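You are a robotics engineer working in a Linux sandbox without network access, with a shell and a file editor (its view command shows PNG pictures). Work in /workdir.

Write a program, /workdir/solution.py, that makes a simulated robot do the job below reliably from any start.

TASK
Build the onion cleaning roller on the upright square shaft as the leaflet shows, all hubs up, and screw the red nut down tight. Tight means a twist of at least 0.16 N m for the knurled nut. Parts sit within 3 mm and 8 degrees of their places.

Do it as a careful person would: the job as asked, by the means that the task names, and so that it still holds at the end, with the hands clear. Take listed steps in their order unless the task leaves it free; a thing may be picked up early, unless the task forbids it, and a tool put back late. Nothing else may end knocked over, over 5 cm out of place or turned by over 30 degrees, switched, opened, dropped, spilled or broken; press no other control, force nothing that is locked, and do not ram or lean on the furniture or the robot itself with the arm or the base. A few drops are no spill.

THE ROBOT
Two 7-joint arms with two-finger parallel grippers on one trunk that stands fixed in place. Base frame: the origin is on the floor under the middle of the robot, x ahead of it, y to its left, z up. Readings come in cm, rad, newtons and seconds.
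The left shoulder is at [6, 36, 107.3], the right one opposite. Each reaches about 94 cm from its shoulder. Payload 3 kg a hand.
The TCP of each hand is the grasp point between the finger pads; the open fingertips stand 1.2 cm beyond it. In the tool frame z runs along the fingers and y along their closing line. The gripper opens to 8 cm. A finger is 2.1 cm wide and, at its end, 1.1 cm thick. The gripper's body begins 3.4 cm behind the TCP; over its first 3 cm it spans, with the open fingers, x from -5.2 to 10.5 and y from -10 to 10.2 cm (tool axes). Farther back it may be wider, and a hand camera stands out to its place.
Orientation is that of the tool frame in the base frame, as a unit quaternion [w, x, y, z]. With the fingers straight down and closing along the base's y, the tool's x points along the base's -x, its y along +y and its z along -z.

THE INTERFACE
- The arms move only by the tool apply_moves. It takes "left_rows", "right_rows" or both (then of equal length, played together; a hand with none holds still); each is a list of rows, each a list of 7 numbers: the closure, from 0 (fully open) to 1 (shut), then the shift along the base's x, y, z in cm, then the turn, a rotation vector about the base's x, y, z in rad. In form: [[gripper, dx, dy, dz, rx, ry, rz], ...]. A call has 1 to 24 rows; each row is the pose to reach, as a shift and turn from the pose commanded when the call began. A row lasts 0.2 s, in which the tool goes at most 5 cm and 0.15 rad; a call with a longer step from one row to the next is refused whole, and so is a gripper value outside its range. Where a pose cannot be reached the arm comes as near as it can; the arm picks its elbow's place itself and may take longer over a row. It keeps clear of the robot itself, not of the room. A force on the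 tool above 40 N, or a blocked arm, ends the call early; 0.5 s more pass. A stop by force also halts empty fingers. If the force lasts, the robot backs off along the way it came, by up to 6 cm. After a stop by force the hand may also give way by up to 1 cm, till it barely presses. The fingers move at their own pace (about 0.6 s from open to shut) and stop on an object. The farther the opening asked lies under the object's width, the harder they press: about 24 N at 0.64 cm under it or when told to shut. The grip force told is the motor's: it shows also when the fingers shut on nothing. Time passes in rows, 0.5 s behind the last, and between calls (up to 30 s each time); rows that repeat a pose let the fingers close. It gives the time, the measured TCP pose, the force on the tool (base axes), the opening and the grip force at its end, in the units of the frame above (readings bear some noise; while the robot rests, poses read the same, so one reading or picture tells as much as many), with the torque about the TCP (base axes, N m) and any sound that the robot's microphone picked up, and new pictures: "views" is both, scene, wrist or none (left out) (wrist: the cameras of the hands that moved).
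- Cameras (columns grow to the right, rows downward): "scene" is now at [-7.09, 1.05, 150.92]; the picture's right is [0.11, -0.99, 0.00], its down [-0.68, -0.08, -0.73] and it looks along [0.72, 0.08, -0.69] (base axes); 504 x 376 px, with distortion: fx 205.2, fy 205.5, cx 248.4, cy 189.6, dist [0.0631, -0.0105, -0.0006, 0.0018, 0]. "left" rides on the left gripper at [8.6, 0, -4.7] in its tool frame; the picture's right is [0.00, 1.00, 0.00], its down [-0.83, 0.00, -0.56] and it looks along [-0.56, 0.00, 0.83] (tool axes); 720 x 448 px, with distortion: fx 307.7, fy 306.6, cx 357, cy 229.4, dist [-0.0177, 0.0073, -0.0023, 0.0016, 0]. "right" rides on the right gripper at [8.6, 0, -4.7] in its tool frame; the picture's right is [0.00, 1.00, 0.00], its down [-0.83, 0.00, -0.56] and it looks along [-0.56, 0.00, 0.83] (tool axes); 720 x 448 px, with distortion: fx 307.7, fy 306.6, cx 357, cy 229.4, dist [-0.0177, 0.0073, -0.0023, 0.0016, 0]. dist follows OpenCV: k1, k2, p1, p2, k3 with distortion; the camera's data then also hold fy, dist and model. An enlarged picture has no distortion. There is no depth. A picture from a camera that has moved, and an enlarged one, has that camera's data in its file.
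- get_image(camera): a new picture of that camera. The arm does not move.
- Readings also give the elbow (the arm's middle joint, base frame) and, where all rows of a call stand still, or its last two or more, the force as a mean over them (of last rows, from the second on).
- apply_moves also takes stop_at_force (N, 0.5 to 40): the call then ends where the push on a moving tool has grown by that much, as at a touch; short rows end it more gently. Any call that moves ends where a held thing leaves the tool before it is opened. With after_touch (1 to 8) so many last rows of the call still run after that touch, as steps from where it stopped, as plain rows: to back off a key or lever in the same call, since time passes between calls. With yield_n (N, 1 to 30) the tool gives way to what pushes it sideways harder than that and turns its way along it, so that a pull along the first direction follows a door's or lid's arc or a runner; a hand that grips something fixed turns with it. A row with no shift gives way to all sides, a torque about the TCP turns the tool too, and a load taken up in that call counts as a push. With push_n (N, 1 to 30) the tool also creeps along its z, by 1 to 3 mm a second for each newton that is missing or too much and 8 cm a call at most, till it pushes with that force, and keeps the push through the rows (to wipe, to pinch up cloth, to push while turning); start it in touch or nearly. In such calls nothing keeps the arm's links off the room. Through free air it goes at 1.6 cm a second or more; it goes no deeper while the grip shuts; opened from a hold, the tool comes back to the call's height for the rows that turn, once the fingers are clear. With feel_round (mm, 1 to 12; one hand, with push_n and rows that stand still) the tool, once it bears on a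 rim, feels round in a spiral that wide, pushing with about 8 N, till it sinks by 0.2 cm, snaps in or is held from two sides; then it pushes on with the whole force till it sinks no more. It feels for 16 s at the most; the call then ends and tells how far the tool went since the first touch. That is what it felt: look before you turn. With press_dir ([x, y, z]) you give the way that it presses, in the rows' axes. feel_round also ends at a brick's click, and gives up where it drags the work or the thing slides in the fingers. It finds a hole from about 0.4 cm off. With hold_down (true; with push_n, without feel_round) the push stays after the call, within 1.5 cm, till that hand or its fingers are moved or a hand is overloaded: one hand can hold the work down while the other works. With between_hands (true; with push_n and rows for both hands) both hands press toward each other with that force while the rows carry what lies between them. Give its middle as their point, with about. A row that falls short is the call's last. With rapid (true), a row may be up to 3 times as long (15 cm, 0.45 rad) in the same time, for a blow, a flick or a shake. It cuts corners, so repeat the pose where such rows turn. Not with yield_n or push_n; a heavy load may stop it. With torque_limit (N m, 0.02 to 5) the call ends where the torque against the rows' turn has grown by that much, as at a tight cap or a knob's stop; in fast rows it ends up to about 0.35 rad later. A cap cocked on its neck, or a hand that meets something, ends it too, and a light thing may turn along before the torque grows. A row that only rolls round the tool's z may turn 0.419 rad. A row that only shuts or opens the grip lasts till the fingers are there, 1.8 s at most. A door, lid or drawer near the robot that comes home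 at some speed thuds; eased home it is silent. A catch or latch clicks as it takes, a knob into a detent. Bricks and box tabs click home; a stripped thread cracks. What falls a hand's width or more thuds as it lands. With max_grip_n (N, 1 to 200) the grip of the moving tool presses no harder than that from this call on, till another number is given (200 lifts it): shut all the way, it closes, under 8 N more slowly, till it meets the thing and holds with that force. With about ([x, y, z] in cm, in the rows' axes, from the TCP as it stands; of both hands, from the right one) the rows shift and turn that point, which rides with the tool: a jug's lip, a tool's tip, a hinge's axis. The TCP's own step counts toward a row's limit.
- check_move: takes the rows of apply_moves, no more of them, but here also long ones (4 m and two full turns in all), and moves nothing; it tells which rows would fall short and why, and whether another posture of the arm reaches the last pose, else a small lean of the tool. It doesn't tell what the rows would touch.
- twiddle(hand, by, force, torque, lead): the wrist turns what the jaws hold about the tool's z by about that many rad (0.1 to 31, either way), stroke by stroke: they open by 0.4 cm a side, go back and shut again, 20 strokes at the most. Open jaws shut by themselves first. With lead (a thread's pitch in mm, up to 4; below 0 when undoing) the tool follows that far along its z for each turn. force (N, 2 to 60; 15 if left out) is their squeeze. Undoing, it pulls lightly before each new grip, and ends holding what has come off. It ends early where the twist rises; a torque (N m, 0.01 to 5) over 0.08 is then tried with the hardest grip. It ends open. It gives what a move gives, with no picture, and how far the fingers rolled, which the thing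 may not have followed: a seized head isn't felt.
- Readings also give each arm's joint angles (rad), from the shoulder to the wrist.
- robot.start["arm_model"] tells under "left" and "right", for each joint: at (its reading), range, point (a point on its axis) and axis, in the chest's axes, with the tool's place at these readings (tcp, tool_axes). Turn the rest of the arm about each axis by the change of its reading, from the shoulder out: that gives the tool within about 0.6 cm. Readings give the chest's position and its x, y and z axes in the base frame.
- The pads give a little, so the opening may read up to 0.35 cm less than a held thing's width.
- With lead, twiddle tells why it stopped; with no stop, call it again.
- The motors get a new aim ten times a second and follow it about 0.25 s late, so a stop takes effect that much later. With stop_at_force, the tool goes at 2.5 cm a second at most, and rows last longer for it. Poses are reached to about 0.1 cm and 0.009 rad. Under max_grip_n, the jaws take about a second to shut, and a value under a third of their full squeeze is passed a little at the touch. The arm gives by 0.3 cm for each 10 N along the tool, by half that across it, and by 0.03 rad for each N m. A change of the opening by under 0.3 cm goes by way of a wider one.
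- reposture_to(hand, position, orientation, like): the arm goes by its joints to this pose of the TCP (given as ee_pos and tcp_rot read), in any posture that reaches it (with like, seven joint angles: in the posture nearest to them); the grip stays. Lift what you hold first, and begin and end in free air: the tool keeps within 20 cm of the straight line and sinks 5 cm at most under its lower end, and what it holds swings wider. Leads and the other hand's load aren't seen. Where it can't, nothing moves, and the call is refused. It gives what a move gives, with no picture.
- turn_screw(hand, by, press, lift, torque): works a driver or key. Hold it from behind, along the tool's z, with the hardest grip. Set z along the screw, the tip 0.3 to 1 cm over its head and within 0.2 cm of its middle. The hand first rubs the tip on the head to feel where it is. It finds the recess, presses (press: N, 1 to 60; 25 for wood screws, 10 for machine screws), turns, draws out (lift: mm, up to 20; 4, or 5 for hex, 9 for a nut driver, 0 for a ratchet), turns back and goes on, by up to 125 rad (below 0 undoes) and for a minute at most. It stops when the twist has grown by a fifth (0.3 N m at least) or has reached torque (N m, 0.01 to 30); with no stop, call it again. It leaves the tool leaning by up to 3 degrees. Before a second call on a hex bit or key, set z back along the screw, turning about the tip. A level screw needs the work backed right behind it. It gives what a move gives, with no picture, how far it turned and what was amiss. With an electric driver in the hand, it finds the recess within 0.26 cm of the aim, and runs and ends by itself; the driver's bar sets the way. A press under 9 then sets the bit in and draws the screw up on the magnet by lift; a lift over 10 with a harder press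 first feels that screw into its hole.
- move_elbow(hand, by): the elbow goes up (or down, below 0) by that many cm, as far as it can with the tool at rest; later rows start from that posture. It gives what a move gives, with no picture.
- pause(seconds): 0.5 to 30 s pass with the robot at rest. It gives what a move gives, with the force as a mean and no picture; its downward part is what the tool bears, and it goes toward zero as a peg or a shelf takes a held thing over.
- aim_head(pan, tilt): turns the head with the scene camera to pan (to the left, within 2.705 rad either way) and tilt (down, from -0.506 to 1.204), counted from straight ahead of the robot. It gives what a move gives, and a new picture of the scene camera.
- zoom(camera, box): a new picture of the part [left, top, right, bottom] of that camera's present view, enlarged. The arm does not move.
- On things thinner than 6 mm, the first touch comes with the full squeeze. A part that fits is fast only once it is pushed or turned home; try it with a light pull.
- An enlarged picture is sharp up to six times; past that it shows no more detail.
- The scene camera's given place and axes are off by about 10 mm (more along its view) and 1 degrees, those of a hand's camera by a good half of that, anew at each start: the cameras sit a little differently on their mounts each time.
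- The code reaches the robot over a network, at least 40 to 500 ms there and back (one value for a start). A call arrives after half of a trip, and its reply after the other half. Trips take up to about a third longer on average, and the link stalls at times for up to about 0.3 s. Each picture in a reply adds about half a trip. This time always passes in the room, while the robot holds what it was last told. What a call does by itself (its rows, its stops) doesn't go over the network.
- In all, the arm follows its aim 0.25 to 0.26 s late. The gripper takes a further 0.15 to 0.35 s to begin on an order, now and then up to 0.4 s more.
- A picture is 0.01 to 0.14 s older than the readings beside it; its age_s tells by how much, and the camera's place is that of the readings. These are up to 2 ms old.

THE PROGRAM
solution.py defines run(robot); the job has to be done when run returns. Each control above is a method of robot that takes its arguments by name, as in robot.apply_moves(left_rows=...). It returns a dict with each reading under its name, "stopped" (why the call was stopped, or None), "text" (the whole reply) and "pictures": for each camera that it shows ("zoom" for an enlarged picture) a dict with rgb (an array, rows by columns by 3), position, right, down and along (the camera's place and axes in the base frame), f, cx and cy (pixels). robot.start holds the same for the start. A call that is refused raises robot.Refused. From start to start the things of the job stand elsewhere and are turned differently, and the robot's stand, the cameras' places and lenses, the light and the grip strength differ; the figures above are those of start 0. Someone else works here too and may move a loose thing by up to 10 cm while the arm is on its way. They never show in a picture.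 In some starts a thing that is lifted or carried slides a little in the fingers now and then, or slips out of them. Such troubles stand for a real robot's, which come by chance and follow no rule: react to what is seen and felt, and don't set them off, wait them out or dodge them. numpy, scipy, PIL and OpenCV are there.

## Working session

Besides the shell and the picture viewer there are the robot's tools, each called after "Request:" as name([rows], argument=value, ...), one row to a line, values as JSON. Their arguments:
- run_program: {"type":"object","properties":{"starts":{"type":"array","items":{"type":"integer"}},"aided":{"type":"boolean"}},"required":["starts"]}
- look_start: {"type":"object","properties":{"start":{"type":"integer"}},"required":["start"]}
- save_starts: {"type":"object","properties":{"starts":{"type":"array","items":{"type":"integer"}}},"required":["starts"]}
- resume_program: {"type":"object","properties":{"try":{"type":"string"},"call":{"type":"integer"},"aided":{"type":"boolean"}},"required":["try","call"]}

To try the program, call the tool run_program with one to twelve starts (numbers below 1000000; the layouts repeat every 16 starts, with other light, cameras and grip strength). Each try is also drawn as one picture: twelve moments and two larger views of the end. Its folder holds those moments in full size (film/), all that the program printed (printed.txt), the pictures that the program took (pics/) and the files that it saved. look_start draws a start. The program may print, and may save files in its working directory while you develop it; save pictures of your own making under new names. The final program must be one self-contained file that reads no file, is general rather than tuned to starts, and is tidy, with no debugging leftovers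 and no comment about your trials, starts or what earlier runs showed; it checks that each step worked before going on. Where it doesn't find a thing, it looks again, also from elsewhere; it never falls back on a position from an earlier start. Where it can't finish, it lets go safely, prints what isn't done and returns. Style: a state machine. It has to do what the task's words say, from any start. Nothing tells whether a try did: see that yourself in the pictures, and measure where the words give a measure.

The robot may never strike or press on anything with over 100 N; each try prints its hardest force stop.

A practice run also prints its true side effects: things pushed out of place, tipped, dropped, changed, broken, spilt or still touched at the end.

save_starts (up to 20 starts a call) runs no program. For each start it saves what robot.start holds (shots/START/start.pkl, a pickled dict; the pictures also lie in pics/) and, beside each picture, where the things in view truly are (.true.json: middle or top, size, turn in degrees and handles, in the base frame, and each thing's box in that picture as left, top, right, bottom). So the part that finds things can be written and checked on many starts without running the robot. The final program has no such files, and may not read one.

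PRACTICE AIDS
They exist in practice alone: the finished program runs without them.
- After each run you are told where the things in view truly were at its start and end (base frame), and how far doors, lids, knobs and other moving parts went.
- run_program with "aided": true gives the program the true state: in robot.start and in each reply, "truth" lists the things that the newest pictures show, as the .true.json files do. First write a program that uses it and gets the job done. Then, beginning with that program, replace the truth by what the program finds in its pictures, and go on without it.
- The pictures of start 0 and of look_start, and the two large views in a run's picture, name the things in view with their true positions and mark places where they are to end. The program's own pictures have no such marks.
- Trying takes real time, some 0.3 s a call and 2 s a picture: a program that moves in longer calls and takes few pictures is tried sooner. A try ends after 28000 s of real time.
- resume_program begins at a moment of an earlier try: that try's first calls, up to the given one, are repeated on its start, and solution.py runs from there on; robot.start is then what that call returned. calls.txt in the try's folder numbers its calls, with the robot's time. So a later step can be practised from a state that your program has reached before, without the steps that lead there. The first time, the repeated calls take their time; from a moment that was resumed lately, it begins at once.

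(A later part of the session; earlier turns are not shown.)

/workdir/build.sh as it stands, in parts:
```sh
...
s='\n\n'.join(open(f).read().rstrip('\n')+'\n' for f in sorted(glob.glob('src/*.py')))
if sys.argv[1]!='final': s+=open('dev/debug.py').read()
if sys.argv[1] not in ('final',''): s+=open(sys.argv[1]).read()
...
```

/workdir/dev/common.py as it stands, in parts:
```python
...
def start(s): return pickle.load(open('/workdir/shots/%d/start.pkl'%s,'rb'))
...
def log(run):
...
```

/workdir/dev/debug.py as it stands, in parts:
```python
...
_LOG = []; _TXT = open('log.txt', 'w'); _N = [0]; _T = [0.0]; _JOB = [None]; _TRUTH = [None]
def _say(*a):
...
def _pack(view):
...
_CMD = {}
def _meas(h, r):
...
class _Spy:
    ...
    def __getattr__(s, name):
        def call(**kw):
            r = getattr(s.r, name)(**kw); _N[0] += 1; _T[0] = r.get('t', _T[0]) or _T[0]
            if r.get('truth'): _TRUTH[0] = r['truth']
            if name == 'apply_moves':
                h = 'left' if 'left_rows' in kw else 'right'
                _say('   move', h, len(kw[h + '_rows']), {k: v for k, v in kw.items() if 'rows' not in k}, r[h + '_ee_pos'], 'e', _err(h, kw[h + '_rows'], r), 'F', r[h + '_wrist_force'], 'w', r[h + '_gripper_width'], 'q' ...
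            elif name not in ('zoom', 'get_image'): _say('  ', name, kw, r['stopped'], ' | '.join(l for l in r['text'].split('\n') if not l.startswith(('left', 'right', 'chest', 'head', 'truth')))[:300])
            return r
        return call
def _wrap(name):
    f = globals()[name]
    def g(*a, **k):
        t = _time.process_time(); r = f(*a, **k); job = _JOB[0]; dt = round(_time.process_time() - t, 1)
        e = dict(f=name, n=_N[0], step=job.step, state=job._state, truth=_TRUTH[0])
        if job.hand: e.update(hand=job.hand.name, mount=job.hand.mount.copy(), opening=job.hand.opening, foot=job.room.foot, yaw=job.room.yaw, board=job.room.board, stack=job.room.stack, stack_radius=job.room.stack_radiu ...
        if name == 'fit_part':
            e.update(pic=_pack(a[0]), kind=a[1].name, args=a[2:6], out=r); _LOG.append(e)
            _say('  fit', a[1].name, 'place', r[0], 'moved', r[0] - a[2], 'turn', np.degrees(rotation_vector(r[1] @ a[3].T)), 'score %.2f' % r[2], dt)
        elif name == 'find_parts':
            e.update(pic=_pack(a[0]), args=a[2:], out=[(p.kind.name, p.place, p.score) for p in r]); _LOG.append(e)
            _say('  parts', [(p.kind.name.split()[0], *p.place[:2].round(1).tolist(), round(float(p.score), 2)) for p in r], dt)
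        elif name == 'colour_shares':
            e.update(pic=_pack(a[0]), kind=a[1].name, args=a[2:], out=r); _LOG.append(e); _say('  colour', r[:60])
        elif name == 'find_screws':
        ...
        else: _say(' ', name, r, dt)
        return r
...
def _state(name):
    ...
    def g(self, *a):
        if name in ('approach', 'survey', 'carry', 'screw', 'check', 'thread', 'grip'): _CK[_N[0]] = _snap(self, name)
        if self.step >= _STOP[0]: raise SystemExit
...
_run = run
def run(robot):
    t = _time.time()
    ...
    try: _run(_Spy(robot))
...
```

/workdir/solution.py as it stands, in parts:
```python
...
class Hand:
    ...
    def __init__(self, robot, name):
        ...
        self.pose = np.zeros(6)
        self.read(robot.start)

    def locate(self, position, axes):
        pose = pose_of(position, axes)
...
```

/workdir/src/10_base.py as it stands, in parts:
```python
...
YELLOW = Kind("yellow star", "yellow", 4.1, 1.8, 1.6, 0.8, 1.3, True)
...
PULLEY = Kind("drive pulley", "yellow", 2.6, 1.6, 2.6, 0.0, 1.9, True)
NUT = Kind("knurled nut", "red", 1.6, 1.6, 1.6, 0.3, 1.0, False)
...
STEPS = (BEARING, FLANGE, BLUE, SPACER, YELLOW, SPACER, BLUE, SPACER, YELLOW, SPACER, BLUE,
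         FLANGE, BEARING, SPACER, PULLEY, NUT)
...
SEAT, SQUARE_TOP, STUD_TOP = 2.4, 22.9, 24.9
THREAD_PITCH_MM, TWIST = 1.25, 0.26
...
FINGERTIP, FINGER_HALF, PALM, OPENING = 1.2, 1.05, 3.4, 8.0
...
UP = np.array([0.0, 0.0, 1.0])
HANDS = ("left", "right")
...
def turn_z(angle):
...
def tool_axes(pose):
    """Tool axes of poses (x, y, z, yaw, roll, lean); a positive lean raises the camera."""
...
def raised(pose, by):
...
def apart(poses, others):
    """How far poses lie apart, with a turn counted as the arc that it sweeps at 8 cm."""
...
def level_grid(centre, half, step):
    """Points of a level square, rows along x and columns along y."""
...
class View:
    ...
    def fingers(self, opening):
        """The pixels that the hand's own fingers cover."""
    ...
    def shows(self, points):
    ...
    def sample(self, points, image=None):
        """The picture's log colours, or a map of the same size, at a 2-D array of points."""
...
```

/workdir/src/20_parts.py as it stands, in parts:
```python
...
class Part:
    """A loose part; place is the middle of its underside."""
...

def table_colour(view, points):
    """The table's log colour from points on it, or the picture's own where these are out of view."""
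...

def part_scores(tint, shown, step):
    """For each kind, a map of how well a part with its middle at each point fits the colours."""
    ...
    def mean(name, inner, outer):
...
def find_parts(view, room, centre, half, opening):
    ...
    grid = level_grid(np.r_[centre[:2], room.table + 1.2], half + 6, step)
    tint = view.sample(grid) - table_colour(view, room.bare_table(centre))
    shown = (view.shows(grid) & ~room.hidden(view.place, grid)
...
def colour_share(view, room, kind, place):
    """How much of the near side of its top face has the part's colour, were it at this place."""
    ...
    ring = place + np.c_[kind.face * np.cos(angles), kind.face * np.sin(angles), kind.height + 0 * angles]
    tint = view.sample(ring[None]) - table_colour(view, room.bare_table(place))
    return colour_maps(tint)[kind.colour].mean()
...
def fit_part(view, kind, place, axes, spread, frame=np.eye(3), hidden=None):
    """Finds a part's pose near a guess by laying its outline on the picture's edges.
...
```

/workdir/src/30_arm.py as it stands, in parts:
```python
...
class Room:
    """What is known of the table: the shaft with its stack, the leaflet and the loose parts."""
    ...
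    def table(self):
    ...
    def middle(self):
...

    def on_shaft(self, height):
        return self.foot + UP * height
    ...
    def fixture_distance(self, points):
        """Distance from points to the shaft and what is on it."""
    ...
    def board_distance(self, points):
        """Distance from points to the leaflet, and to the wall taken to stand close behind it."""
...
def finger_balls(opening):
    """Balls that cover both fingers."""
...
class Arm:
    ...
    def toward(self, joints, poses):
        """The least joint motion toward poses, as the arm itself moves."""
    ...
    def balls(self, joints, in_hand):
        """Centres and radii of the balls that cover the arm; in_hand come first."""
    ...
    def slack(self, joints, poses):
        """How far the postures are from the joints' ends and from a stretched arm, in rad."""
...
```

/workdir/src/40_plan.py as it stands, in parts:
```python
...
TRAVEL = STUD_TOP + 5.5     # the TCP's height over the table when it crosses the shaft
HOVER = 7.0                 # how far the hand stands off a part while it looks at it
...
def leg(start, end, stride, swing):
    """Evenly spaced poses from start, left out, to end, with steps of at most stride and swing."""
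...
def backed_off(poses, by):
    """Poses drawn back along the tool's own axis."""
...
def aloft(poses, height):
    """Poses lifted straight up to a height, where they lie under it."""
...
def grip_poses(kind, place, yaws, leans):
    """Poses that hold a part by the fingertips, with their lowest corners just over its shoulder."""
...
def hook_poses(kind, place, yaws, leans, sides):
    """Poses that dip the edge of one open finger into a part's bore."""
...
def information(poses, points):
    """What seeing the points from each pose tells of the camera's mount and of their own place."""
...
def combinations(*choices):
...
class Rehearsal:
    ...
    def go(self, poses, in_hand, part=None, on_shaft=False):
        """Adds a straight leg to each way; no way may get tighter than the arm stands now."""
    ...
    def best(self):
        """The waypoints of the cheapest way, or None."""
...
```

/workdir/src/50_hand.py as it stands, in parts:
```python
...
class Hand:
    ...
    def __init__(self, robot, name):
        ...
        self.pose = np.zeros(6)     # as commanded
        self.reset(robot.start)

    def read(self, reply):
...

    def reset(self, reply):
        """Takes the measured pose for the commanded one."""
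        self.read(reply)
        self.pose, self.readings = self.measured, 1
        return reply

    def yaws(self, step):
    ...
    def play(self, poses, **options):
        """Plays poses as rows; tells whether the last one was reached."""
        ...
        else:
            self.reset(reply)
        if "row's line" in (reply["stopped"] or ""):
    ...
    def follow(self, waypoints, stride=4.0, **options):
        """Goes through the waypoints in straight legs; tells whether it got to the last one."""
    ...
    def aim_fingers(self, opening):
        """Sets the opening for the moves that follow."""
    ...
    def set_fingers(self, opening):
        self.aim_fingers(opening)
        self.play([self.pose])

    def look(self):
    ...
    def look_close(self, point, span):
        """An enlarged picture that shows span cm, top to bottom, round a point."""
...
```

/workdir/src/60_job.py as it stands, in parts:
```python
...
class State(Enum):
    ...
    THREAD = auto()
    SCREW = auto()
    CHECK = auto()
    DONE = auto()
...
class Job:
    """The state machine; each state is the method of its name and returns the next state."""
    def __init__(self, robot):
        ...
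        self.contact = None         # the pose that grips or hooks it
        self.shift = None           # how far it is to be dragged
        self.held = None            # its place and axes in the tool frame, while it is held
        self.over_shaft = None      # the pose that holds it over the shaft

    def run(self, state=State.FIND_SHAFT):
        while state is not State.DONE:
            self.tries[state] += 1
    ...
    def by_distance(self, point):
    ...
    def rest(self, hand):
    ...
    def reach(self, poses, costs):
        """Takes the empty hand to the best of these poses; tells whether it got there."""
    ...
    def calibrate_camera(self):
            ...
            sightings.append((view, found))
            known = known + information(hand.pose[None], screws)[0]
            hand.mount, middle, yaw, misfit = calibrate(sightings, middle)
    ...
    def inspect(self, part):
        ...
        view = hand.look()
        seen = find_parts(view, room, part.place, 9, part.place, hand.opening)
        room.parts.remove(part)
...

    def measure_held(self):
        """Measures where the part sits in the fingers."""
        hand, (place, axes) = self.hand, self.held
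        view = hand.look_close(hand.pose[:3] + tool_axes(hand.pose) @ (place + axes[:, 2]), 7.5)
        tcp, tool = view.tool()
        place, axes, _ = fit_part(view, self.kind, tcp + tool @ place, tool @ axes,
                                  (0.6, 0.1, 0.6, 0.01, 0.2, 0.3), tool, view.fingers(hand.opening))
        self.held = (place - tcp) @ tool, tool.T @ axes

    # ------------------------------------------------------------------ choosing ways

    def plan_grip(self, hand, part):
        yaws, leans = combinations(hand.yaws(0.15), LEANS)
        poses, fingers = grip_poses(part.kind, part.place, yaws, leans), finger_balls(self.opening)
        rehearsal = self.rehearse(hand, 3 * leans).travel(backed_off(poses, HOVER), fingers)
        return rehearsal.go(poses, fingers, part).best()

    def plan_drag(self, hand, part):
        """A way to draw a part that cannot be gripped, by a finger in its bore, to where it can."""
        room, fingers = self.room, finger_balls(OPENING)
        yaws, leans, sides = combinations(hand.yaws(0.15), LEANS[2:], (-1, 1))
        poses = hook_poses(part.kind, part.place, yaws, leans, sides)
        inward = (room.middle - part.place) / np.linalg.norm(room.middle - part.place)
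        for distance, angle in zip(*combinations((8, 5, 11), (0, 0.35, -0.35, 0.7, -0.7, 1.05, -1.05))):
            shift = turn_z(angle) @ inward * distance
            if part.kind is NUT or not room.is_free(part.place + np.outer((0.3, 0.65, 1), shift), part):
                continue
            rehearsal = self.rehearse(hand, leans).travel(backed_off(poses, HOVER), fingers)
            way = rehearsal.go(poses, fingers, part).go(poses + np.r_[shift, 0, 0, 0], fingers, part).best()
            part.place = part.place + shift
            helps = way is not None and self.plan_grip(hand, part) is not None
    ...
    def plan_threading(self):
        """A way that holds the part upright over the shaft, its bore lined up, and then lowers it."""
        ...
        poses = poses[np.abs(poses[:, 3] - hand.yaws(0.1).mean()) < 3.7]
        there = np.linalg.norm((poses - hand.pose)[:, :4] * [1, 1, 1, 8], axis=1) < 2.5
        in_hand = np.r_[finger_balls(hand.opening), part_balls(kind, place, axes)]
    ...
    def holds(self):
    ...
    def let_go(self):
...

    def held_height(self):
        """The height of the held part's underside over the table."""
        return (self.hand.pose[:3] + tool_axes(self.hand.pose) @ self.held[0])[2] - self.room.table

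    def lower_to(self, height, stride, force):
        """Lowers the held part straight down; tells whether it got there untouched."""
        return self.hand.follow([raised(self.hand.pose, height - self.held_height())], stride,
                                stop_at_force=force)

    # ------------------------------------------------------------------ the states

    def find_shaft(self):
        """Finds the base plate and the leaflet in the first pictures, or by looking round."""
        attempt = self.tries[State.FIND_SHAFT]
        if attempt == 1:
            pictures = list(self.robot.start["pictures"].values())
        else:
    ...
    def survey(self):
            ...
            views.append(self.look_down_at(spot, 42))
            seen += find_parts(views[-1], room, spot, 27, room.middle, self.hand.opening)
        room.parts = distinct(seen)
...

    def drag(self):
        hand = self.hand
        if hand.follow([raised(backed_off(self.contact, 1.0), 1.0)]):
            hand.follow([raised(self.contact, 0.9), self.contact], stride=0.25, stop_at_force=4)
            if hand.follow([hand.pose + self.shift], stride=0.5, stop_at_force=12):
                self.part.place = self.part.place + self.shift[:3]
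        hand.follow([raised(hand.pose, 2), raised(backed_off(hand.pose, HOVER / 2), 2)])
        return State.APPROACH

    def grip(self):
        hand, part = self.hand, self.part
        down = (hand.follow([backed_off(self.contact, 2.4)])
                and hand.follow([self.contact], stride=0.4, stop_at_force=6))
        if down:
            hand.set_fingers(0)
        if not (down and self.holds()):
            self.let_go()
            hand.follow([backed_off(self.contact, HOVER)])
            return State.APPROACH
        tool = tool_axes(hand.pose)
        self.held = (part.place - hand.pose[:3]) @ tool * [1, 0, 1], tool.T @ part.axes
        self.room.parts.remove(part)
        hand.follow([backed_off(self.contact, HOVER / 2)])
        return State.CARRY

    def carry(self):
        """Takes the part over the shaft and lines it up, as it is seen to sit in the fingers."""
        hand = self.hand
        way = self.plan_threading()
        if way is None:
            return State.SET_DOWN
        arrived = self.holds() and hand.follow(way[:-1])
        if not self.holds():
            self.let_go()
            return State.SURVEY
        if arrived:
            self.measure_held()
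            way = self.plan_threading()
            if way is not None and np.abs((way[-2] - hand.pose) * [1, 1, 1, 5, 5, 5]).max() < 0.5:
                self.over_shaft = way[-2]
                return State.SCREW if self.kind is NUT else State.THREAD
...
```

View /workdir/v/a.png

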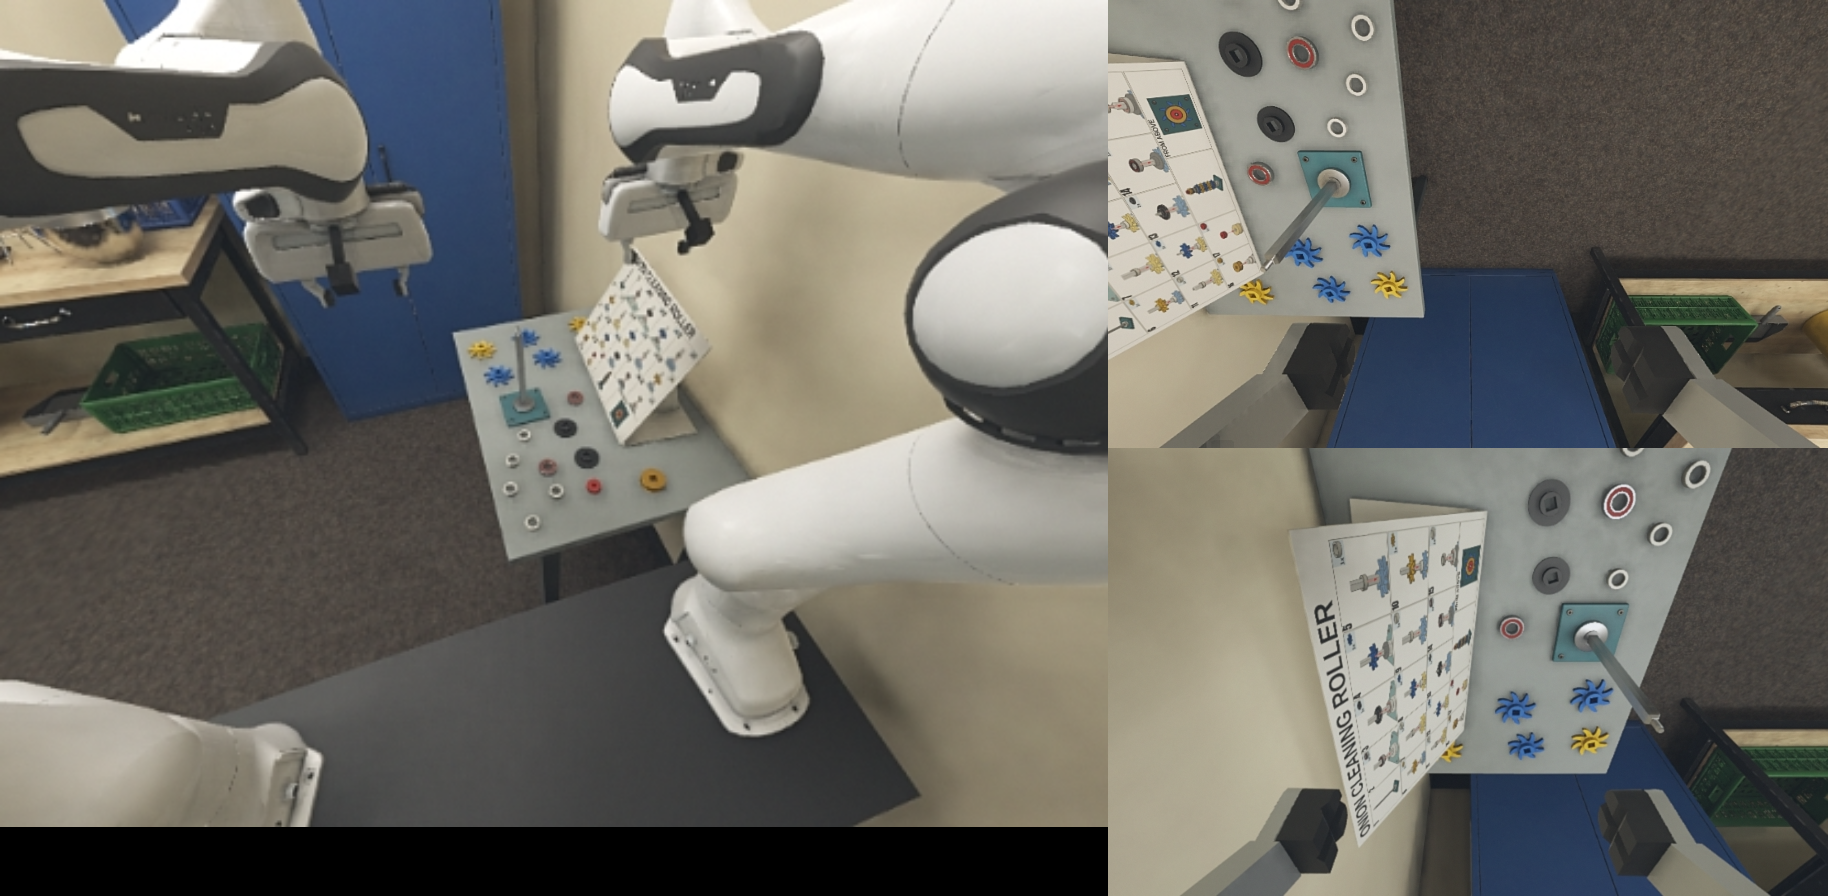

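```bash
cd /workdir && python3 - <<'E'
p='src/20_parts.py'; s=open(p).read()
a=s.index("def table_colour"); b=s.index("def part_scores")
s=s[:a]+'''def table_colour(view, centre):
    """The table's log colour round a point, or the picture's own where that is out of view."""
    points = level_grid(centre, 13, 0.5)
    colours = view.sample(points)[view.shows(points) & (np.abs(points - centre).max(-1) > 6.2)]
    if len(colours) < 40:
        colours = view.log[::4, ::4].reshape(-1, 3)
    return np.median(colours[colours.mean(1) >= np.percentile(colours.mean(1), 40)], 0)


'''+s[b:]
s=s.replace("table_colour(view, room.bare_table(centre))","table_colour(view, room.inward(centre, 5))").replace("table_colour(view, room.bare_table(place))","table_colour(view, room.foot)")
open(p,'w').write(s)
p='src/30_arm.py'; s=open(p).read()
s=s.replace('''    def on_shaft(self''','''    def inward(self, point, by):
        """A point moved toward the table's middle."""
        offset = self.middle - point
        return point + offset * by / max(np.linalg.norm(offset), by)

    def on_shaft(self''')
open(p,'w').write(s)

p='src/60_job.py'; s=open(p).read()
s=s.replace("    SCREW = auto()\n","    SET_NUT = auto()\n    TIGHTEN = auto()\n")
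s=s.replace("part.place, 9, part.place, hand.opening)","part.place, 9, hand.opening)").replace("spot, 27, room.middle, self.hand.opening)","spot, 27, self.hand.opening)")
s=s.replace("information(hand.pose[None], screws)","information(hand.measured[None], screws)")
s=s.replace('''        self.over_shaft = None      # the pose that holds it over the shaft
''','''        self.over_shaft = None      # the pose that holds it over the shaft
        self.fitted = False         # whether it was felt to go on the shaft
        self.nut_height = None
''')
a=s.index("    def measure_held"); b=s.index("    # ------------------------------------------------------------------ choosing")
s=s[:a]+'''    def measure_held(self):
        """Measures where the part sits in the fingers; it may have slid down or swung."""
        hand, kind, (place, axes) = self.hand, self.kind, self.held
        view = hand.look_close(hand.measured[:3] + tool_axes(hand.measured) @ (place + axes[:, 2]), 8)
        tcp, tool = view.tool()
        pose = tcp + tool @ place - 0.25 * UP, tool @ axes
        for spread in ((0.6, 0.1, 0.7, 0.01, 0.2, 0.3), (0.9, 0.1, 0.9, 0.01, 0.6, 0.5)):
            place, axes, score = fit_part(view, kind, *pose, spread, tool, view.fingers(hand.opening))
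            if score > 0.35:
                break
        self.held = (place - tcp) @ tool, tool.T @ axes

    def find_on_shaft(self):
        """The part as it is seen in its seat or on top of the shaft, or None."""
        hand, room, kind = self.hand, self.room, self.kind
        view = hand.look_close(room.on_shaft(self.seat + kind.height), 12)
        hidden = view.fingers(hand.opening)
        place, axes, _ = fit_part(view, kind, room.on_shaft(self.seat + 0.2), turn_z(room.yaw),
                                  (0.06, 0.06, 0.9, 0, 0, 0.03), hidden=hidden)
        seated = colour_share(view, room, kind, place) > (0.35 if self.fitted else 0.6)
        if seated and (self.fitted or self.seat > SQUARE_TOP - 2):
            return Part(kind, place, axes=axes)
        view = hand.look_close(room.on_shaft(STUD_TOP), 12)
        top, turned, score = fit_part(view, kind, room.on_shaft(SQUARE_TOP + 0.2), np.eye(3),
                                      (0.5, 0.5, 1.0, 0.15, 0.15, np.pi / 4), hidden=view.fingers(hand.opening))
        if score > 0.4 and colour_share(view, room, kind, top) > 0.6:
            return Part(kind, top, axes=turned)
        return Part(kind, place, axes=axes) if seated else None

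'''+s[b:]
s=s.replace("    def plan_grip(self, hand, part):\n","    def plan_grip(self, hand, part, on_shaft=False):\n").replace("return rehearsal.go(poses, fingers, part).best()","return rehearsal.go(poses, fingers, part, on_shaft).best()")
s=s.replace('''        inward = (room.middle - part.place) / np.linalg.norm(room.middle - part.place)
''','''        inward = room.inward(part.place, 1) - part.place
''')
s=s.replace("np.linalg.norm((poses - hand.pose)[:, :4] * [1, 1, 1, 8], axis=1) < 2.5","apart(poses, hand.pose) < 3")
a=s.index("    def held_height"); b=s.index("    # ------------------------------------------------------------------ the states")
s=s[:a]+'''    def held_height(self):
        """The height of the held part's underside over the table."""
        pose = self.hand.measured
        return pose[2] + tool_axes(pose)[2] @ self.held[0] - self.room.table

    def lower_to(self, height, stride, force, give_way=False):
        """Lowers the held part, from where the hand was pushed to if it is to give way.

        Tells whether it got there untouched.
        """
        goal = raised(self.hand.pose, height - self.held_height())
        if give_way:
            goal[:2] = self.hand.measured[:2]
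        return self.hand.follow([goal], stride, stop_at_force=force)

'''+s[b:]
a=s.index("    def drag(self)"); b=s.index("def run(robot)")
s=s[:a]+'''    def drag(self):
        """Dips a finger into the part's bore and draws it along the table."""
        hand = self.hand
        if hand.follow([raised(backed_off(self.contact, 1.0), 1.0), raised(self.contact, 0.9)], stride=1.5):
            hand.follow([self.contact], stride=0.2, stop_at_force=4)
            hand.follow([hand.pose + self.shift], stride=0.5, stop_at_force=12)
            self.part.place = self.part.place + (hand.pose - self.contact)[:3] * [1, 1, 0]
        hand.follow([raised(hand.pose, 2), raised(backed_off(hand.pose, HOVER / 2), 2)])
        return State.APPROACH

    def grip(self):
        hand, part = self.hand, self.part
        down = (hand.follow([backed_off(self.contact, 2.4)])
                and hand.follow([self.contact], stride=0.4, stop_at_force=6))
        if not (down and hand.set_fingers(0) and self.holds()):
            self.let_go()
            hand.follow([backed_off(self.contact, HOVER)])
            return State.APPROACH if part in self.room.parts else State.CHECK
        tool = tool_axes(hand.measured)
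        self.held = (part.place - hand.measured[:3]) @ tool * [1, 0, 1], tool.T @ part.axes
        if part in self.room.parts:
            self.room.parts.remove(part)
            self.taken_from = part, self.contact
        hand.follow([backed_off(self.contact, HOVER / 2)])
        return State.CARRY

    def carry(self):
        """Takes the part over the shaft and lines it up, as it is seen to sit in the fingers."""
        hand = self.hand
        if not self.holds():
            self.let_go()
            return State.CHECK
        way = self.plan_threading()
        if way is None:
            return State.SET_DOWN
        if hand.follow(way[:-1]) and self.holds():
            self.measure_held()
            way = self.plan_threading()
            if way is not None and apart(way[-2], hand.pose) < 0.9:
                self.over_shaft = way[-2]
                return State.SET_NUT if self.kind is NUT else State.THREAD
        return State.CARRY

    def set_down(self):
        """Puts the part back where it was taken from, to be gripped anew."""
        hand, height, (part, contact) = self.hand, self.room.table + TRAVEL, self.taken_from
        hover = backed_off(contact, HOVER)
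        hand.follow([aloft(hand.pose, height), aloft(hover, height), hover, backed_off(contact, 2.4)])
        hand.follow([contact], stride=0.3, stop_at_force=4)
        self.let_go()
        hand.follow([hover])
        self.room.parts.append(part)
        return State.APPROACH

    def thread(self):
        """Lowers the part on the shaft as far as the hand's palm allows, and lets it slide home."""
        hand, (place, axes) = self.hand, self.held
        palm = (PALM + place[2] - 0.6) / -axes[2, 2]
        release = max(self.seat + 0.1, STUD_TOP - palm, SQUARE_TOP - self.kind.height - 1.2)
        deep_enough = max(release + 0.3, SQUARE_TOP - 0.9)
        if hand.follow([raised(self.over_shaft, -1.0)]) and self.lower_to(SQUARE_TOP + 0.8, 0.5, 6):
            for touches in range(4):    # at each touch the shaft's taper draws the hand to the middle
                if (self.lower_to(release, 0.25, 8, touches > 0) or self.held_height() < deep_enough
                        or not self.holds()):
                    break
        if self.holds() and self.held_height() > deep_enough:
            hand.follow([self.over_shaft], stride=1.0)
            return State.CARRY
        self.fitted = self.holds()
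        self.let_go()
        return State.CHECK

    def set_nut(self):
        """Sets the nut on the stud and feels that the stud is in its bore."""
        hand, on_stud = self.hand, STUD_TOP - 0.45
        if hand.follow([raised(self.over_shaft, -1.0)]):
            self.lower_to(self.seat, 0.12, 3)
        if self.holds() and on_stud < self.held_height() < STUD_TOP + 0.5:
            hand.play([hand.pose] * 5, push_n=6, press_dir=[0, 0, -1], feel_round=4)
            hand.reset()
        if not self.holds():
            return State.CARRY
        if self.held_height() > on_stud:
            hand.follow([self.over_shaft], stride=1.0)
            return State.CARRY
        self.nut_height, self.held = self.held_height(), None
        return State.TIGHTEN

    def tighten(self):
        """Turns the nut down, stroke by stroke, till the twist rises to what is asked."""
        hand, room = self.hand, self.room
        upright = np.r_[room.on_shaft(self.nut_height + 1.65), hand.pose[3], 0, 0]
        if hand.opening > self.opening - 0.5 or np.abs((upright - hand.pose) * [1, 1, 0.3, 5, 5, 5]).max() > 0.2:
            self.let_go()
            hand.follow([aloft(hand.pose, upright[2] + 2), raised(upright, 2)])
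            hand.follow([upright], stride=0.4, stop_at_force=6)
        for _ in range(6):
            reply = self.robot.twiddle(hand=hand.name, by=31, lead=THREAD_PITCH_MM, torque=TWIST)
            hand.read(reply)
            hand.reset()
            if reply["stopped"]:
                break
        self.fitted = "torque asked for" in (reply["stopped"] or "")
        self.let_go()
        return State.CHECK

    def check(self):
        """Looks whether the part lies in its seat; only then does the next step begin."""
        hand, room, kind = self.hand, self.room, self.kind
        height = room.table + TRAVEL + 1
        hand.follow([aloft(hand.pose, height)])
        if apart(hand.pose, np.r_[room.foot[:2], height, hand.pose[3], 0, 0]) > 3 or self.unseen:
            yaws = hand.yaws(0.3)
            self.reach(np.array([np.r_[room.foot[:2], height, yaw, 0, 0] for yaw in yaws]),
                       3 * np.abs(np.abs(yaws - hand.pose[3]) - 1.2 * self.unseen))
        part = self.find_on_shaft()
        self.unseen = part is None and self.fitted
        if part is None:
            return State.CHECK if self.fitted else State.SURVEY
        above = part.place[2] - room.table - self.seat
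        if kind is NUT and not (self.fitted and above < 0.4):
            self.nut_height = self.seat + above
            return State.TIGHTEN
        if above > 0.7:
            way = self.plan_grip(hand, part, on_shaft=True)
            hand.aim_fingers(self.opening)
            if way is None or not hand.follow(way[:3]):
                return State.CHECK
            self.part, self.contact, self.fitted = part, way[3], False
            return State.GRIP
        self.step, self.fitted = self.step + 1, False
        self.tries.clear()
        room.stack, room.stack_radius = self.seat, max(room.stack_radius, kind.radius)
        if self.step < len(STEPS):
            return State.APPROACH
        self.rest(hand)
        return State.DONE


'''+s[b:]
s=s.replace("        self.nut_height = None\n","        self.unseen = False         # whether it was then not seen there\n        self.nut_height = None\n",1)
s=s.replace("        self.shift = None           # how far it is to be dragged\n","        self.shift = None           # how far it is to be dragged\n        self.taken_from = None      # the part and the pose at which it left the table\n")
open(p,'w').write(s)

p='src/50_hand.py'; s=open(p).read()
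s=s.replace("        self.reset(robot.start)\n","        self.read(robot.start)\n        self.reset()\n")
s=s.replace('''    def reset(self, reply):
        """Takes the measured pose for the commanded one."""
        self.read(reply)
        self.pose, self.readings = self.measured, 1
        return reply
''','''    def reset(self):
        """Takes the measured pose for the commanded one."""
        self.pose, self.readings = self.measured, 1
''').replace("self.reset(reply)","self.reset()").replace("        self.play([self.pose])\n","        return self.play([self.pose])\n")
open(p,'w').write(s)

p='dev/debug.py'; s=open(p).read()
s=s.replace("'colour_shares'","'colour_share'").replace("e.update(pic=_pack(a[0]), kind=a[1].name, args=a[2:], out=r); _LOG.append(e); _say('  colour', r[:60])","_say('  colour', r)")
s=s.replace("'screw', 'check'","'set_nut', 'tighten', 'check'")
s=s.replace("""            elif name not in ('zoom', 'get_image'): _say(""","""            elif name not in ('zoom', 'get_image'):
                for h in HANDS:
                    if kw.get('hand') == h: _CMD[h] = _meas(h, r)
                _say(""")
open(p,'w').write(s)
E
./build.sh; cat > dev/t15.py <<'E'
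from common import *
L=pickle.load(open('/workdir/dev/layouts.pkl','rb'))
class R: pass
s=14
r=R(); r.start=start(s); job=Job(r); P,B=L[s]; P=P.copy(); P[2]=74; B=B.copy(); B[2]=74
room=job.room=Room(P,B); print(P,B)
for kind,xy,step in [(YELLOW,(92.8,-43.6),8),(YELLOW,(90.2,-11.4),4),(PULLEY,(33.9,-38.4),14)]:
    job.step=step; room.stack=job.seat; room.stack_radius=4.1
    p=Part(kind,np.r_[xy,74.]); room.parts=[p]
    for h in job.hands:
      for mode in ('grip','hook'):
        yaws,leans,sides=combinations(h.yaws(.1),(0,.2,.3,.4,.5,.6,.7,.8,.9,1.0),(-1,1) if mode=='hook' else (1,))
        poses=grip_poses(kind,p.place,yaws,leans) if mode=='grip' else hook_poses(kind,p.place,yaws,leans,sides)
        J=np.tile(h.joints,(len(poses),1)); last=np.tile(h.pose,(len(poses),1)); minsl=np.ones(len(poses))
        hov=backed_off(poses,7)
        for w in (aloft(hov,104.4),hov,poses):
            for st in leg(last,w,3.5,.25):
                J=h.arm.toward(h.arm.toward(J,st),st); minsl=np.minimum(minsl,h.arm.slack(J,st))
            last=w
        sl=h.arm.slack(J,poses); c,rad=h.arm.balls(J,finger_balls(4.6 if mode=='grip' else 8))
        BD=room.board_distance(c)-rad; bd=BD.min(1); fx=(room.fixture_distance(c)-rad).min(1); tb=(c[:,16:,2]-74-rad[16:]).min(1)
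        sc=np.minimum(np.minimum(minsl*10,bd-1.2),np.minimum(fx-.8,tb-1))
        print(kind.name,xy,h.name,mode)
        for i in np.argsort(-sc)[:4]:
            if sc[i]>-6: print('    yaw %.1f lean %.1f side %d slack %.2f/%.2f board %.1f (ball %d) shaft %.1f table %.1f'%(yaws[i],leans[i],sides[i],minsl[i],sl[i],bd[i],BD[i].argmin(),fx[i],tb[i]),J[i])
E
cd dev; python3 t15.py
```

```text
1486 lines
[ 64.  -17.5  74. ] [ 65.5  -37.    74.     4.63]
yellow star (92.8, -43.6) left grip
yellow star (92.8, -43.6) left hook
yellow star (92.8, -43.6) right grip
    yaw 3.0 lean 0.5 side 1 slack 0.11/0.11 board -1.9 (ball 51) shaft 9.7 table 3.0 [-0.16  1.42  0.16  0.73 -0.29  0.51 -2.96]
    yaw 3.1 lean 0.5 side 1 slack 0.11/0.11 board -2.1 (ball 50) shaft 10.4 table 3.0 [-0.18  1.42  0.19  0.73 -0.24  0.51 -3.12]
    yaw 2.4 lean 0.6 side 1 slack -0.12/-0.12 board -2.1 (ball 42) shaft 6.1 table 2.4 [-0.05  1.52  0.01  0.5  -0.6   0.73 -2.07]
    yaw 2.5 lean 0.7 side 1 slack 0.14/0.14 board -2.2 (ball 35) shaft 8.0 table 1.8 [-0.06  1.4  -0.02  0.76 -0.77  0.5  -1.95]
yellow star (92.8, -43.6) right hook
    yaw 3.3 lean 0.4 side 1 slack -0.07/-0.07 board -0.7 (ball 45) shaft 9.2 table 3.8 [-0.12  1.49  0.22  0.55 -0.16  0.73 -3.35]
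    yaw 3.0 lean 0.5 side 1 slack -0.09/-0.09 board -1.0 (ball 51) shaft 6.6 table 3.3 [-0.09  1.51  0.18  0.53 -0.33  0.61 -2.91]
    yaw 3.4 lean 0.4 side 1 slack 0.03/0.03 board -1.1 (ball 45) shaft 9.8 table 3.8 [-0.14  1.43  0.24  0.65 -0.12  0.7  -3.48]
    yaw 3.1 lean 0.5 side 1 slack 0.06/0.06 board -1.3 (ball 51) shaft 7.4 table 3.3 [-0.12  1.44  0.2   0.68 -0.29  0.54 -3.03]
yellow star (90.2, -11.4) left grip
yellow star (90.2, -11.4) left hook
yellow star (90.2, -11.4) right grip
    yaw 3.1 lean 0.6 side 1 slack 0.06/0.06 board 9.9 (ball 65) shaft 0.9 table 2.4 [ 0.21  1.45  0.19  0.68 -0.69  0.51 -2.4 ]
    yaw 3.0 lean 0.6 side 1 slack -0.01/-0.01 board 10.1 (ball 65) shaft 1.5 table 2.4 [ 0.23  1.48  0.18  0.61 -0.72  0.58 -2.28]
    yaw 3.2 lean 0.6 side 1 slack 0.10/0.10 board 9.5 (ball 65) shaft 0.4 table 2.4 [ 0.19  1.44  0.22  0.72 -0.64  0.45 -2.54]
    yaw 3.4 lean 0.5 side 1 slack -0.05/-0.05 board 8.8 (ball 65) shaft 0.5 table 3.0 [ 0.18  1.51  0.3   0.57 -0.43  0.59 -2.98]
yellow star (90.2, -11.4) right hook
    yaw 2.4 lean 0.7 side -1 slack 0.15/0.15 board 13.6 (ball 65) shaft 2.1 table 2.1 [ 0.31  1.35  0.07  0.77 -0.94  0.88 -1.51]
    yaw 3.7 lean 0.5 side 1 slack 0.12/0.12 board 9.8 (ball 65) shaft 1.8 table 3.3 [ 0.15  1.43  0.38  0.74 -0.33  0.54 -3.33]
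    yaw 2.4 lean 0.6 side -1 slack 0.08/0.08 board 12.8 (ball 65) shaft 2.6 table 2.7 [ 0.3   1.38  0.09  0.7  -0.81  0.9  -1.63]
    yaw -2.0 lean 0.7 side 1 slack 0.15/0.30 board 11.3 (ball 65) shaft 1.6 table 2.1 [0.19 1.29 0.15 0.92 0.74 0.63 1.65]
drive pulley (33.9, -38.4) left grip
    yaw -4.1 lean 0.2 side 1 slack 0.39/0.39 board 4.2 (ball 47) shaft 22.1 table 3.6 [ 0.93  1.21  0.45  1.1  -0.66  0.76 -2.58]
    yaw -4.2 lean 0.2 side 1 slack 0.39/0.39 board 4.1 (ball 16) shaft 21.9 table 3.6 [ 0.92  1.21  0.46  1.1  -0.65  0.75 -2.69]
    yaw -4.0 lean 0.2 side 1 slack 0.39/0.39 board 3.5 (ball 47) shaft 22.3 table 3.6 [ 0.94  1.22  0.44  1.09 -0.67  0.78 -2.47]
    yaw -4.2 lean 0.3 side 1 slack 0.44/0.44 board 4.6 (ball 16) shaft 21.9 table 3.2 [ 0.91  1.17  0.43  1.21 -0.73  0.6  -2.6 ]
drive pulley (33.9, -38.4) left hook
    yaw 0.1 lean 0.0 side -1 slack 0.48/0.50 board 6.9 (ball 43) shaft 24.7 table 5.3 [ 1.01  1.08  0.28  1.22 -0.32  0.89  1.46]
    yaw -0.2 lean 0.0 side -1 slack 0.45/0.52 board 5.6 (ball 43) shaft 23.3 table 5.3 [ 1.    1.09  0.28  1.2  -0.32  0.9   1.14]
    yaw 0.0 lean 0.0 side -1 slack 0.47/0.53 board 6.5 (ball 43) shaft 24.3 table 5.3 [ 1.01  1.08  0.28  1.22 -0.32  0.89  1.35]
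    yaw -0.1 lean 0.0 side -1 slack 0.46/0.52 board 6.0 (ball 43) shaft 23.9 table 5.3 [ 1.    1.08  0.28  1.21 -0.32  0.89  1.24]
drive pulley (33.9, -38.4) right grip
    yaw -0.1 lean 0.3 side 1 slack 0.07/0.07 board 2.1 (ball 53) shaft 21.6 table 3.2 [-0.05  0.24 -0.03  2.85  0.04  0.35 -0.01]
    yaw 0.0 lean 0.3 side 1 slack 0.07/0.07 board 2.4 (ball 44) shaft 21.1 table 3.2 [-0.04  0.24 -0.04  2.85 -0.04  0.35 -0.04]
    yaw 0.1 lean 0.3 side 1 slack 0.07/0.07 board 2.4 (ball 52) shaft 20.6 table 3.2 [-0.03  0.24 -0.05  2.85 -0.12  0.35 -0.06]
    yaw 0.2 lean 0.3 side 1 slack 0.07/0.07 board 1.9 (ball 52) shaft 20.3 table 3.2 [-0.02  0.24 -0.06  2.85 -0.2   0.34 -0.08]
drive pulley (33.9, -38.4) right hook
    yaw 0.7 lean 0.6 side -1 slack 0.13/0.13 board 2.7 (ball 17) shaft 14.4 table 2.5 [ 0.1   0.25  0.06  2.78 -0.49  0.71 -0.07]
    yaw 0.2 lean 0.5 side -1 slack 0.16/0.16 board 2.5 (ball 52) shaft 14.6 table 3.1 [ 0.04  0.24  0.04  2.76 -0.11  0.64 -0.01]
    yaw -0.2 lean 0.4 side -1 slack 0.13/0.13 board 3.0 (ball 44) shaft 17.5 table 3.6 [-0.01  0.23  0.05  2.78  0.17  0.52  0.09]
    yaw 0.3 lean 0.5 side -1 slack 0.14/0.14 board 2.5 (ball 18) shaft 14.6 table 3.1 [ 0.05  0.24  0.04  2.78 -0.18  0.63 -0.03]
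```

```bash
cd /workdir/dev; cat > t16.py <<'E'
from common import *
L=pickle.load(open('/workdir/dev/layouts.pkl','rb'))
class R: pass
def corner_poses(kind,place,yaws,rolls,leans,opening):
    poses=np.c_[np.zeros((len(yaws),3)),yaws,rolls,leans]; T=tool_axes(poses)
    down=-T[:,2,:]   # tool-frame down
    tip=np.c_[np.sign(down[:,0])*0.9*np.minimum(1,np.abs(down[:,0])*8),np.sign(down[:,1]+1e-9)*(opening/2+0.55+0.4*np.minimum(1,np.abs(down[:,1])*8)),FINGERTIP+0*yaws]
    poses[:,:3]=place+UP*(kind.height-0.3)-np.einsum('nij,nj->ni',T,tip); return poses
for s,kind,xy,step in [(14,YELLOW,(92.8,-43.6),8),(14,YELLOW,(90.2,-11.4),4),(8,YELLOW,(94.1,30.9),8)]:
    r=R(); r.start=start(s); job=Job(r); P,B=L[s]; P=P.copy(); P[2]=74; B=B.copy(); B[2]=74
    room=job.room=Room(P,B)
    job.step=step; room.stack=job.seat; room.stack_radius=4.1
    p=Part(kind,np.r_[xy,74.]); room.parts=[p]
    h=job.by_distance(p.place)[0]
    for op in (0,8):
        yaws,rolls,leans=combinations(h.yaws(.15),(-.45,-.3,-.15,0,.15,.3,.45),(-.4,-.2,0,.2,.4,.5,.6,.7,.8))
        poses=corner_poses(kind,p.place,yaws,rolls,leans,op)
        J=np.tile(h.joints,(len(poses),1)); last=np.tile(h.pose,(len(poses),1)); minsl=np.ones(len(poses))
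        hov=backed_off(poses,7)
        for w in (aloft(hov,104.4),hov,poses):
            for st in leg(last,w,3.5,.25):
                J=h.arm.toward(h.arm.toward(J,st),st); minsl=np.minimum(minsl,h.arm.slack(J,st))
            last=w
        sl=h.arm.slack(J,poses); c,rad=h.arm.balls(J,finger_balls(op))
        BD=room.board_distance(c)-rad; bd=BD.min(1); fx=(room.fixture_distance(c)-rad).min(1); tb=(c[:,16:,2]-74-rad[16:]).min(1)
        sc=np.minimum(np.minimum(minsl*10,bd-1.2),np.minimum(fx-.8,tb-1))
        print(s,kind.name,xy,h.name,op,(sc>0).sum())
        for i in np.argsort(-sc)[:6]:
            if sc[i]>-6: print('    yaw %.1f roll %.2f lean %.1f slack %.2f/%.2f board %.1f (ball %d) shaft %.1f table %.1f'%(yaws[i],rolls[i],leans[i],minsl[i],sl[i],bd[i],BD[i].argmin(),fx[i],tb[i]),J[i])
E
python3 t16.py
```

```text
14 yellow star (92.8, -43.6) right 0 0
    yaw 0.9 roll -0.45 lean -0.2 slack -0.11/-0.11 board -0.2 (ball 50) shaft 8.8 table 1.9 [-0.09  1.52  0.04  0.51 -0.17  0.64 -0.93]
    yaw -2.2 roll 0.45 lean 0.2 slack -0.18/-0.18 board -0.4 (ball 44) shaft 8.1 table 1.9 [-0.    1.53 -0.23  0.5   0.17  0.64  2.14]
    yaw 0.3 roll -0.45 lean -0.4 slack 0.06/0.06 board -0.9 (ball 49) shaft 7.5 table 1.7 [-0.05  1.43 -0.06  0.68 -0.39  0.52 -0.14]
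    yaw -2.1 roll 0.45 lean 0.2 slack -0.06/-0.06 board -1.0 (ball 19) shaft 8.9 table 1.9 [-0.01  1.5  -0.19  0.56  0.24  0.61  1.91]
    yaw 1.1 roll -0.45 lean -0.2 slack -0.05/-0.05 board -1.0 (ball 37) shaft 9.9 table 1.9 [-0.11  1.49  0.07  0.57 -0.1   0.6  -1.15]
    yaw 0.3 roll -0.30 lean -0.4 slack -0.09/-0.09 board -1.1 (ball 49) shaft 8.7 table 2.5 [-0.07  1.51 -0.02  0.53 -0.16  0.63 -0.33]
14 yellow star (92.8, -43.6) right 8 0
    yaw 3.3 roll 0.00 lean 0.4 slack -0.06/-0.06 board -0.6 (ball 45) shaft 9.2 table 3.9 [-0.12  1.48  0.22  0.56 -0.16  0.73 -3.35]
    yaw 3.0 roll 0.00 lean 0.5 slack -0.08/-0.08 board -0.9 (ball 51) shaft 6.7 table 3.4 [-0.09  1.51  0.18  0.54 -0.33  0.61 -2.9 ]
    yaw 3.4 roll 0.00 lean 0.4 slack -0.02/-0.02 board -1.3 (ball 45) shaft 10.2 table 3.9 [-0.16  1.41  0.24  0.68 -0.1   0.69 -3.54]
    yaw 3.4 roll -0.15 lean 0.4 slack -0.20/-0.20 board -1.4 (ball 45) shaft 11.8 table 4.5 [-0.15  1.53  0.28  0.42  0.04  0.89 -3.62]
    yaw 3.1 roll 0.00 lean 0.5 slack 0.11/0.11 board -1.4 (ball 51) shaft 7.8 table 3.4 [-0.14  1.41  0.21  0.73 -0.27  0.52 -3.1 ]
    yaw 3.1 roll -0.30 lean 0.5 slack 0.11/0.11 board -1.4 (ball 51) shaft 12.6 table 4.1 [-0.23  1.41  0.36  0.73  0.04  0.57 -3.35]
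14 yellow star (90.2, -11.4) right 0 10
    yaw -0.6 roll 0.45 lean -0.4 slack 0.07/0.07 board 11.3 (ball 65) shaft 2.0 table 1.7 [ 0.3   1.44 -0.03  0.69 -0.06  0.42  1.05]
    yaw -0.4 roll 0.45 lean -0.4 slack 0.07/0.07 board 10.8 (ball 65) shaft 1.4 table 1.7 [0.27 1.45 0.02 0.69 0.06 0.42 0.77]
    yaw -0.8 roll 0.45 lean -0.4 slack 0.04/0.04 board 11.5 (ball 65) shaft 2.1 table 1.7 [ 0.32  1.46 -0.07  0.66 -0.19  0.46  1.32]
    yaw 0.9 roll -0.45 lean -0.4 slack 0.02/0.02 board 9.9 (ball 65) shaft 1.4 table 1.7 [ 0.23  1.47  0.13  0.64 -0.43  0.47 -0.46]
    yaw -1.9 roll 0.45 lean 0.5 slack 0.13/0.13 board 11.5 (ball 65) shaft 1.0 table 1.6 [0.29 1.42 0.01 0.75 0.4  0.35 1.78]
    yaw 3.0 roll -0.15 lean 0.6 slack 0.04/0.04 board 9.5 (ball 65) shaft 1.0 table 2.8 [ 0.2   1.47  0.22  0.66 -0.63  0.46 -2.31]
14 yellow star (90.2, -11.4) right 8 27
    yaw -1.9 roll -0.15 lean 0.8 slack 0.17/0.18 board 9.3 (ball 65) shaft 2.5 table 2.1 [0.14 1.35 0.15 0.8  0.84 0.84 1.64]
    yaw 2.5 roll 0.15 lean 0.7 slack 0.10/0.10 board 13.4 (ball 65) shaft 2.5 table 2.8 [ 0.31  1.37  0.07  0.72 -0.94  0.91 -1.74]
    yaw -2.1 roll -0.15 lean 0.8 slack 0.10/0.27 board 10.9 (ball 65) shaft 2.2 table 2.1 [0.16 1.29 0.16 0.92 0.9  0.67 1.69]
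    yaw 2.7 roll 0.30 lean 0.8 slack 0.15/0.15 board 13.9 (ball 65) shaft 1.7 table 2.6 [ 0.33  1.35  0.06  0.77 -1.1   0.88 -1.81]
    yaw -1.9 roll 0.00 lean 0.7 slack 0.18/0.27 board 10.9 (ball 65) shaft 1.7 table 2.2 [0.18 1.3  0.14 0.89 0.73 0.68 1.62]
    yaw 3.4 roll 0.00 lean 0.6 slack 0.11/0.11 board 10.0 (ball 65) shaft 1.6 table 2.8 [ 0.19  1.45  0.31  0.73 -0.54  0.41 -2.88]
8 yellow star (94.1, 30.9) left 0 2
    yaw 2.4 roll -0.30 lean 0.8 slack 0.06/0.06 board 1.6 (ball 47) shaft 17.1 table 1.5 [ 0.08  1.46 -0.04  0.68  1.04  0.36  1.49]
    yaw -3.3 roll 0.45 lean 0.7 slack 0.04/0.04 board 1.6 (ball 40) shaft 18.0 table 1.0 [-0.26  1.56  0.73  0.7  -0.1   0.41 -3.48]
    yaw -3.4 roll 0.15 lean 0.8 slack -0.00/-0.00 board 1.6 (ball 37) shaft 14.9 table 1.5 [-0.27  1.52  0.67  0.84 -0.32  0.21 -3.53]
    yaw -3.3 roll 0.30 lean 0.8 slack 0.07/0.07 board 1.1 (ball 40) shaft 14.9 table 1.4 [-0.28  1.54  0.69  0.83 -0.35  0.18 -3.33]
    yaw -3.4 roll 0.15 lean 0.7 slack -0.01/-0.01 board 1.3 (ball 37) shaft 15.3 table 2.2 [-0.2   1.5   0.56  0.75 -0.2   0.36 -3.54]
    yaw 2.1 roll -0.45 lean 0.8 slack -0.01/-0.01 board 2.0 (ball 47) shaft 20.6 table 0.7 [ 0.03  1.49 -0.01  0.61  1.12  0.53  1.08]
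8 yellow star (94.1, 30.9) left 8 11
    yaw 2.2 roll 0.15 lean 0.8 slack 0.16/0.17 board 1.9 (ball 9) shaft 20.2 table 2.1 [ 0.    1.35 -0.01  0.79  1.03  0.82  1.65]
    yaw -3.4 roll -0.30 lean 0.8 slack 0.06/0.06 board 1.9 (ball 40) shaft 18.0 table 2.6 [-0.16  1.52  0.33  0.68 -0.7   0.14 -3.21]
    yaw -3.3 roll 0.00 lean 0.8 slack 0.08/0.08 board 2.1 (ball 40) shaft 17.3 table 1.5 [-0.21  1.53  0.44  0.73 -0.48  0.16 -3.21]
    yaw -3.3 roll -0.15 lean 0.8 slack 0.13/0.13 board 1.7 (ball 40) shaft 18.2 table 2.1 [-0.15  1.48  0.27  0.75 -0.65  0.14 -3.  ]
    yaw -3.3 roll 0.00 lean 0.7 slack 0.04/0.04 board 1.9 (ball 40) shaft 16.8 table 2.2 [-0.16  1.52  0.39  0.66 -0.37  0.32 -3.26]
    yaw -3.3 roll -0.15 lean 0.7 slack 0.08/0.08 board 1.5 (ball 40) shaft 16.8 table 2.8 [-0.13  1.48  0.27  0.7  -0.54  0.29 -3.09]
```

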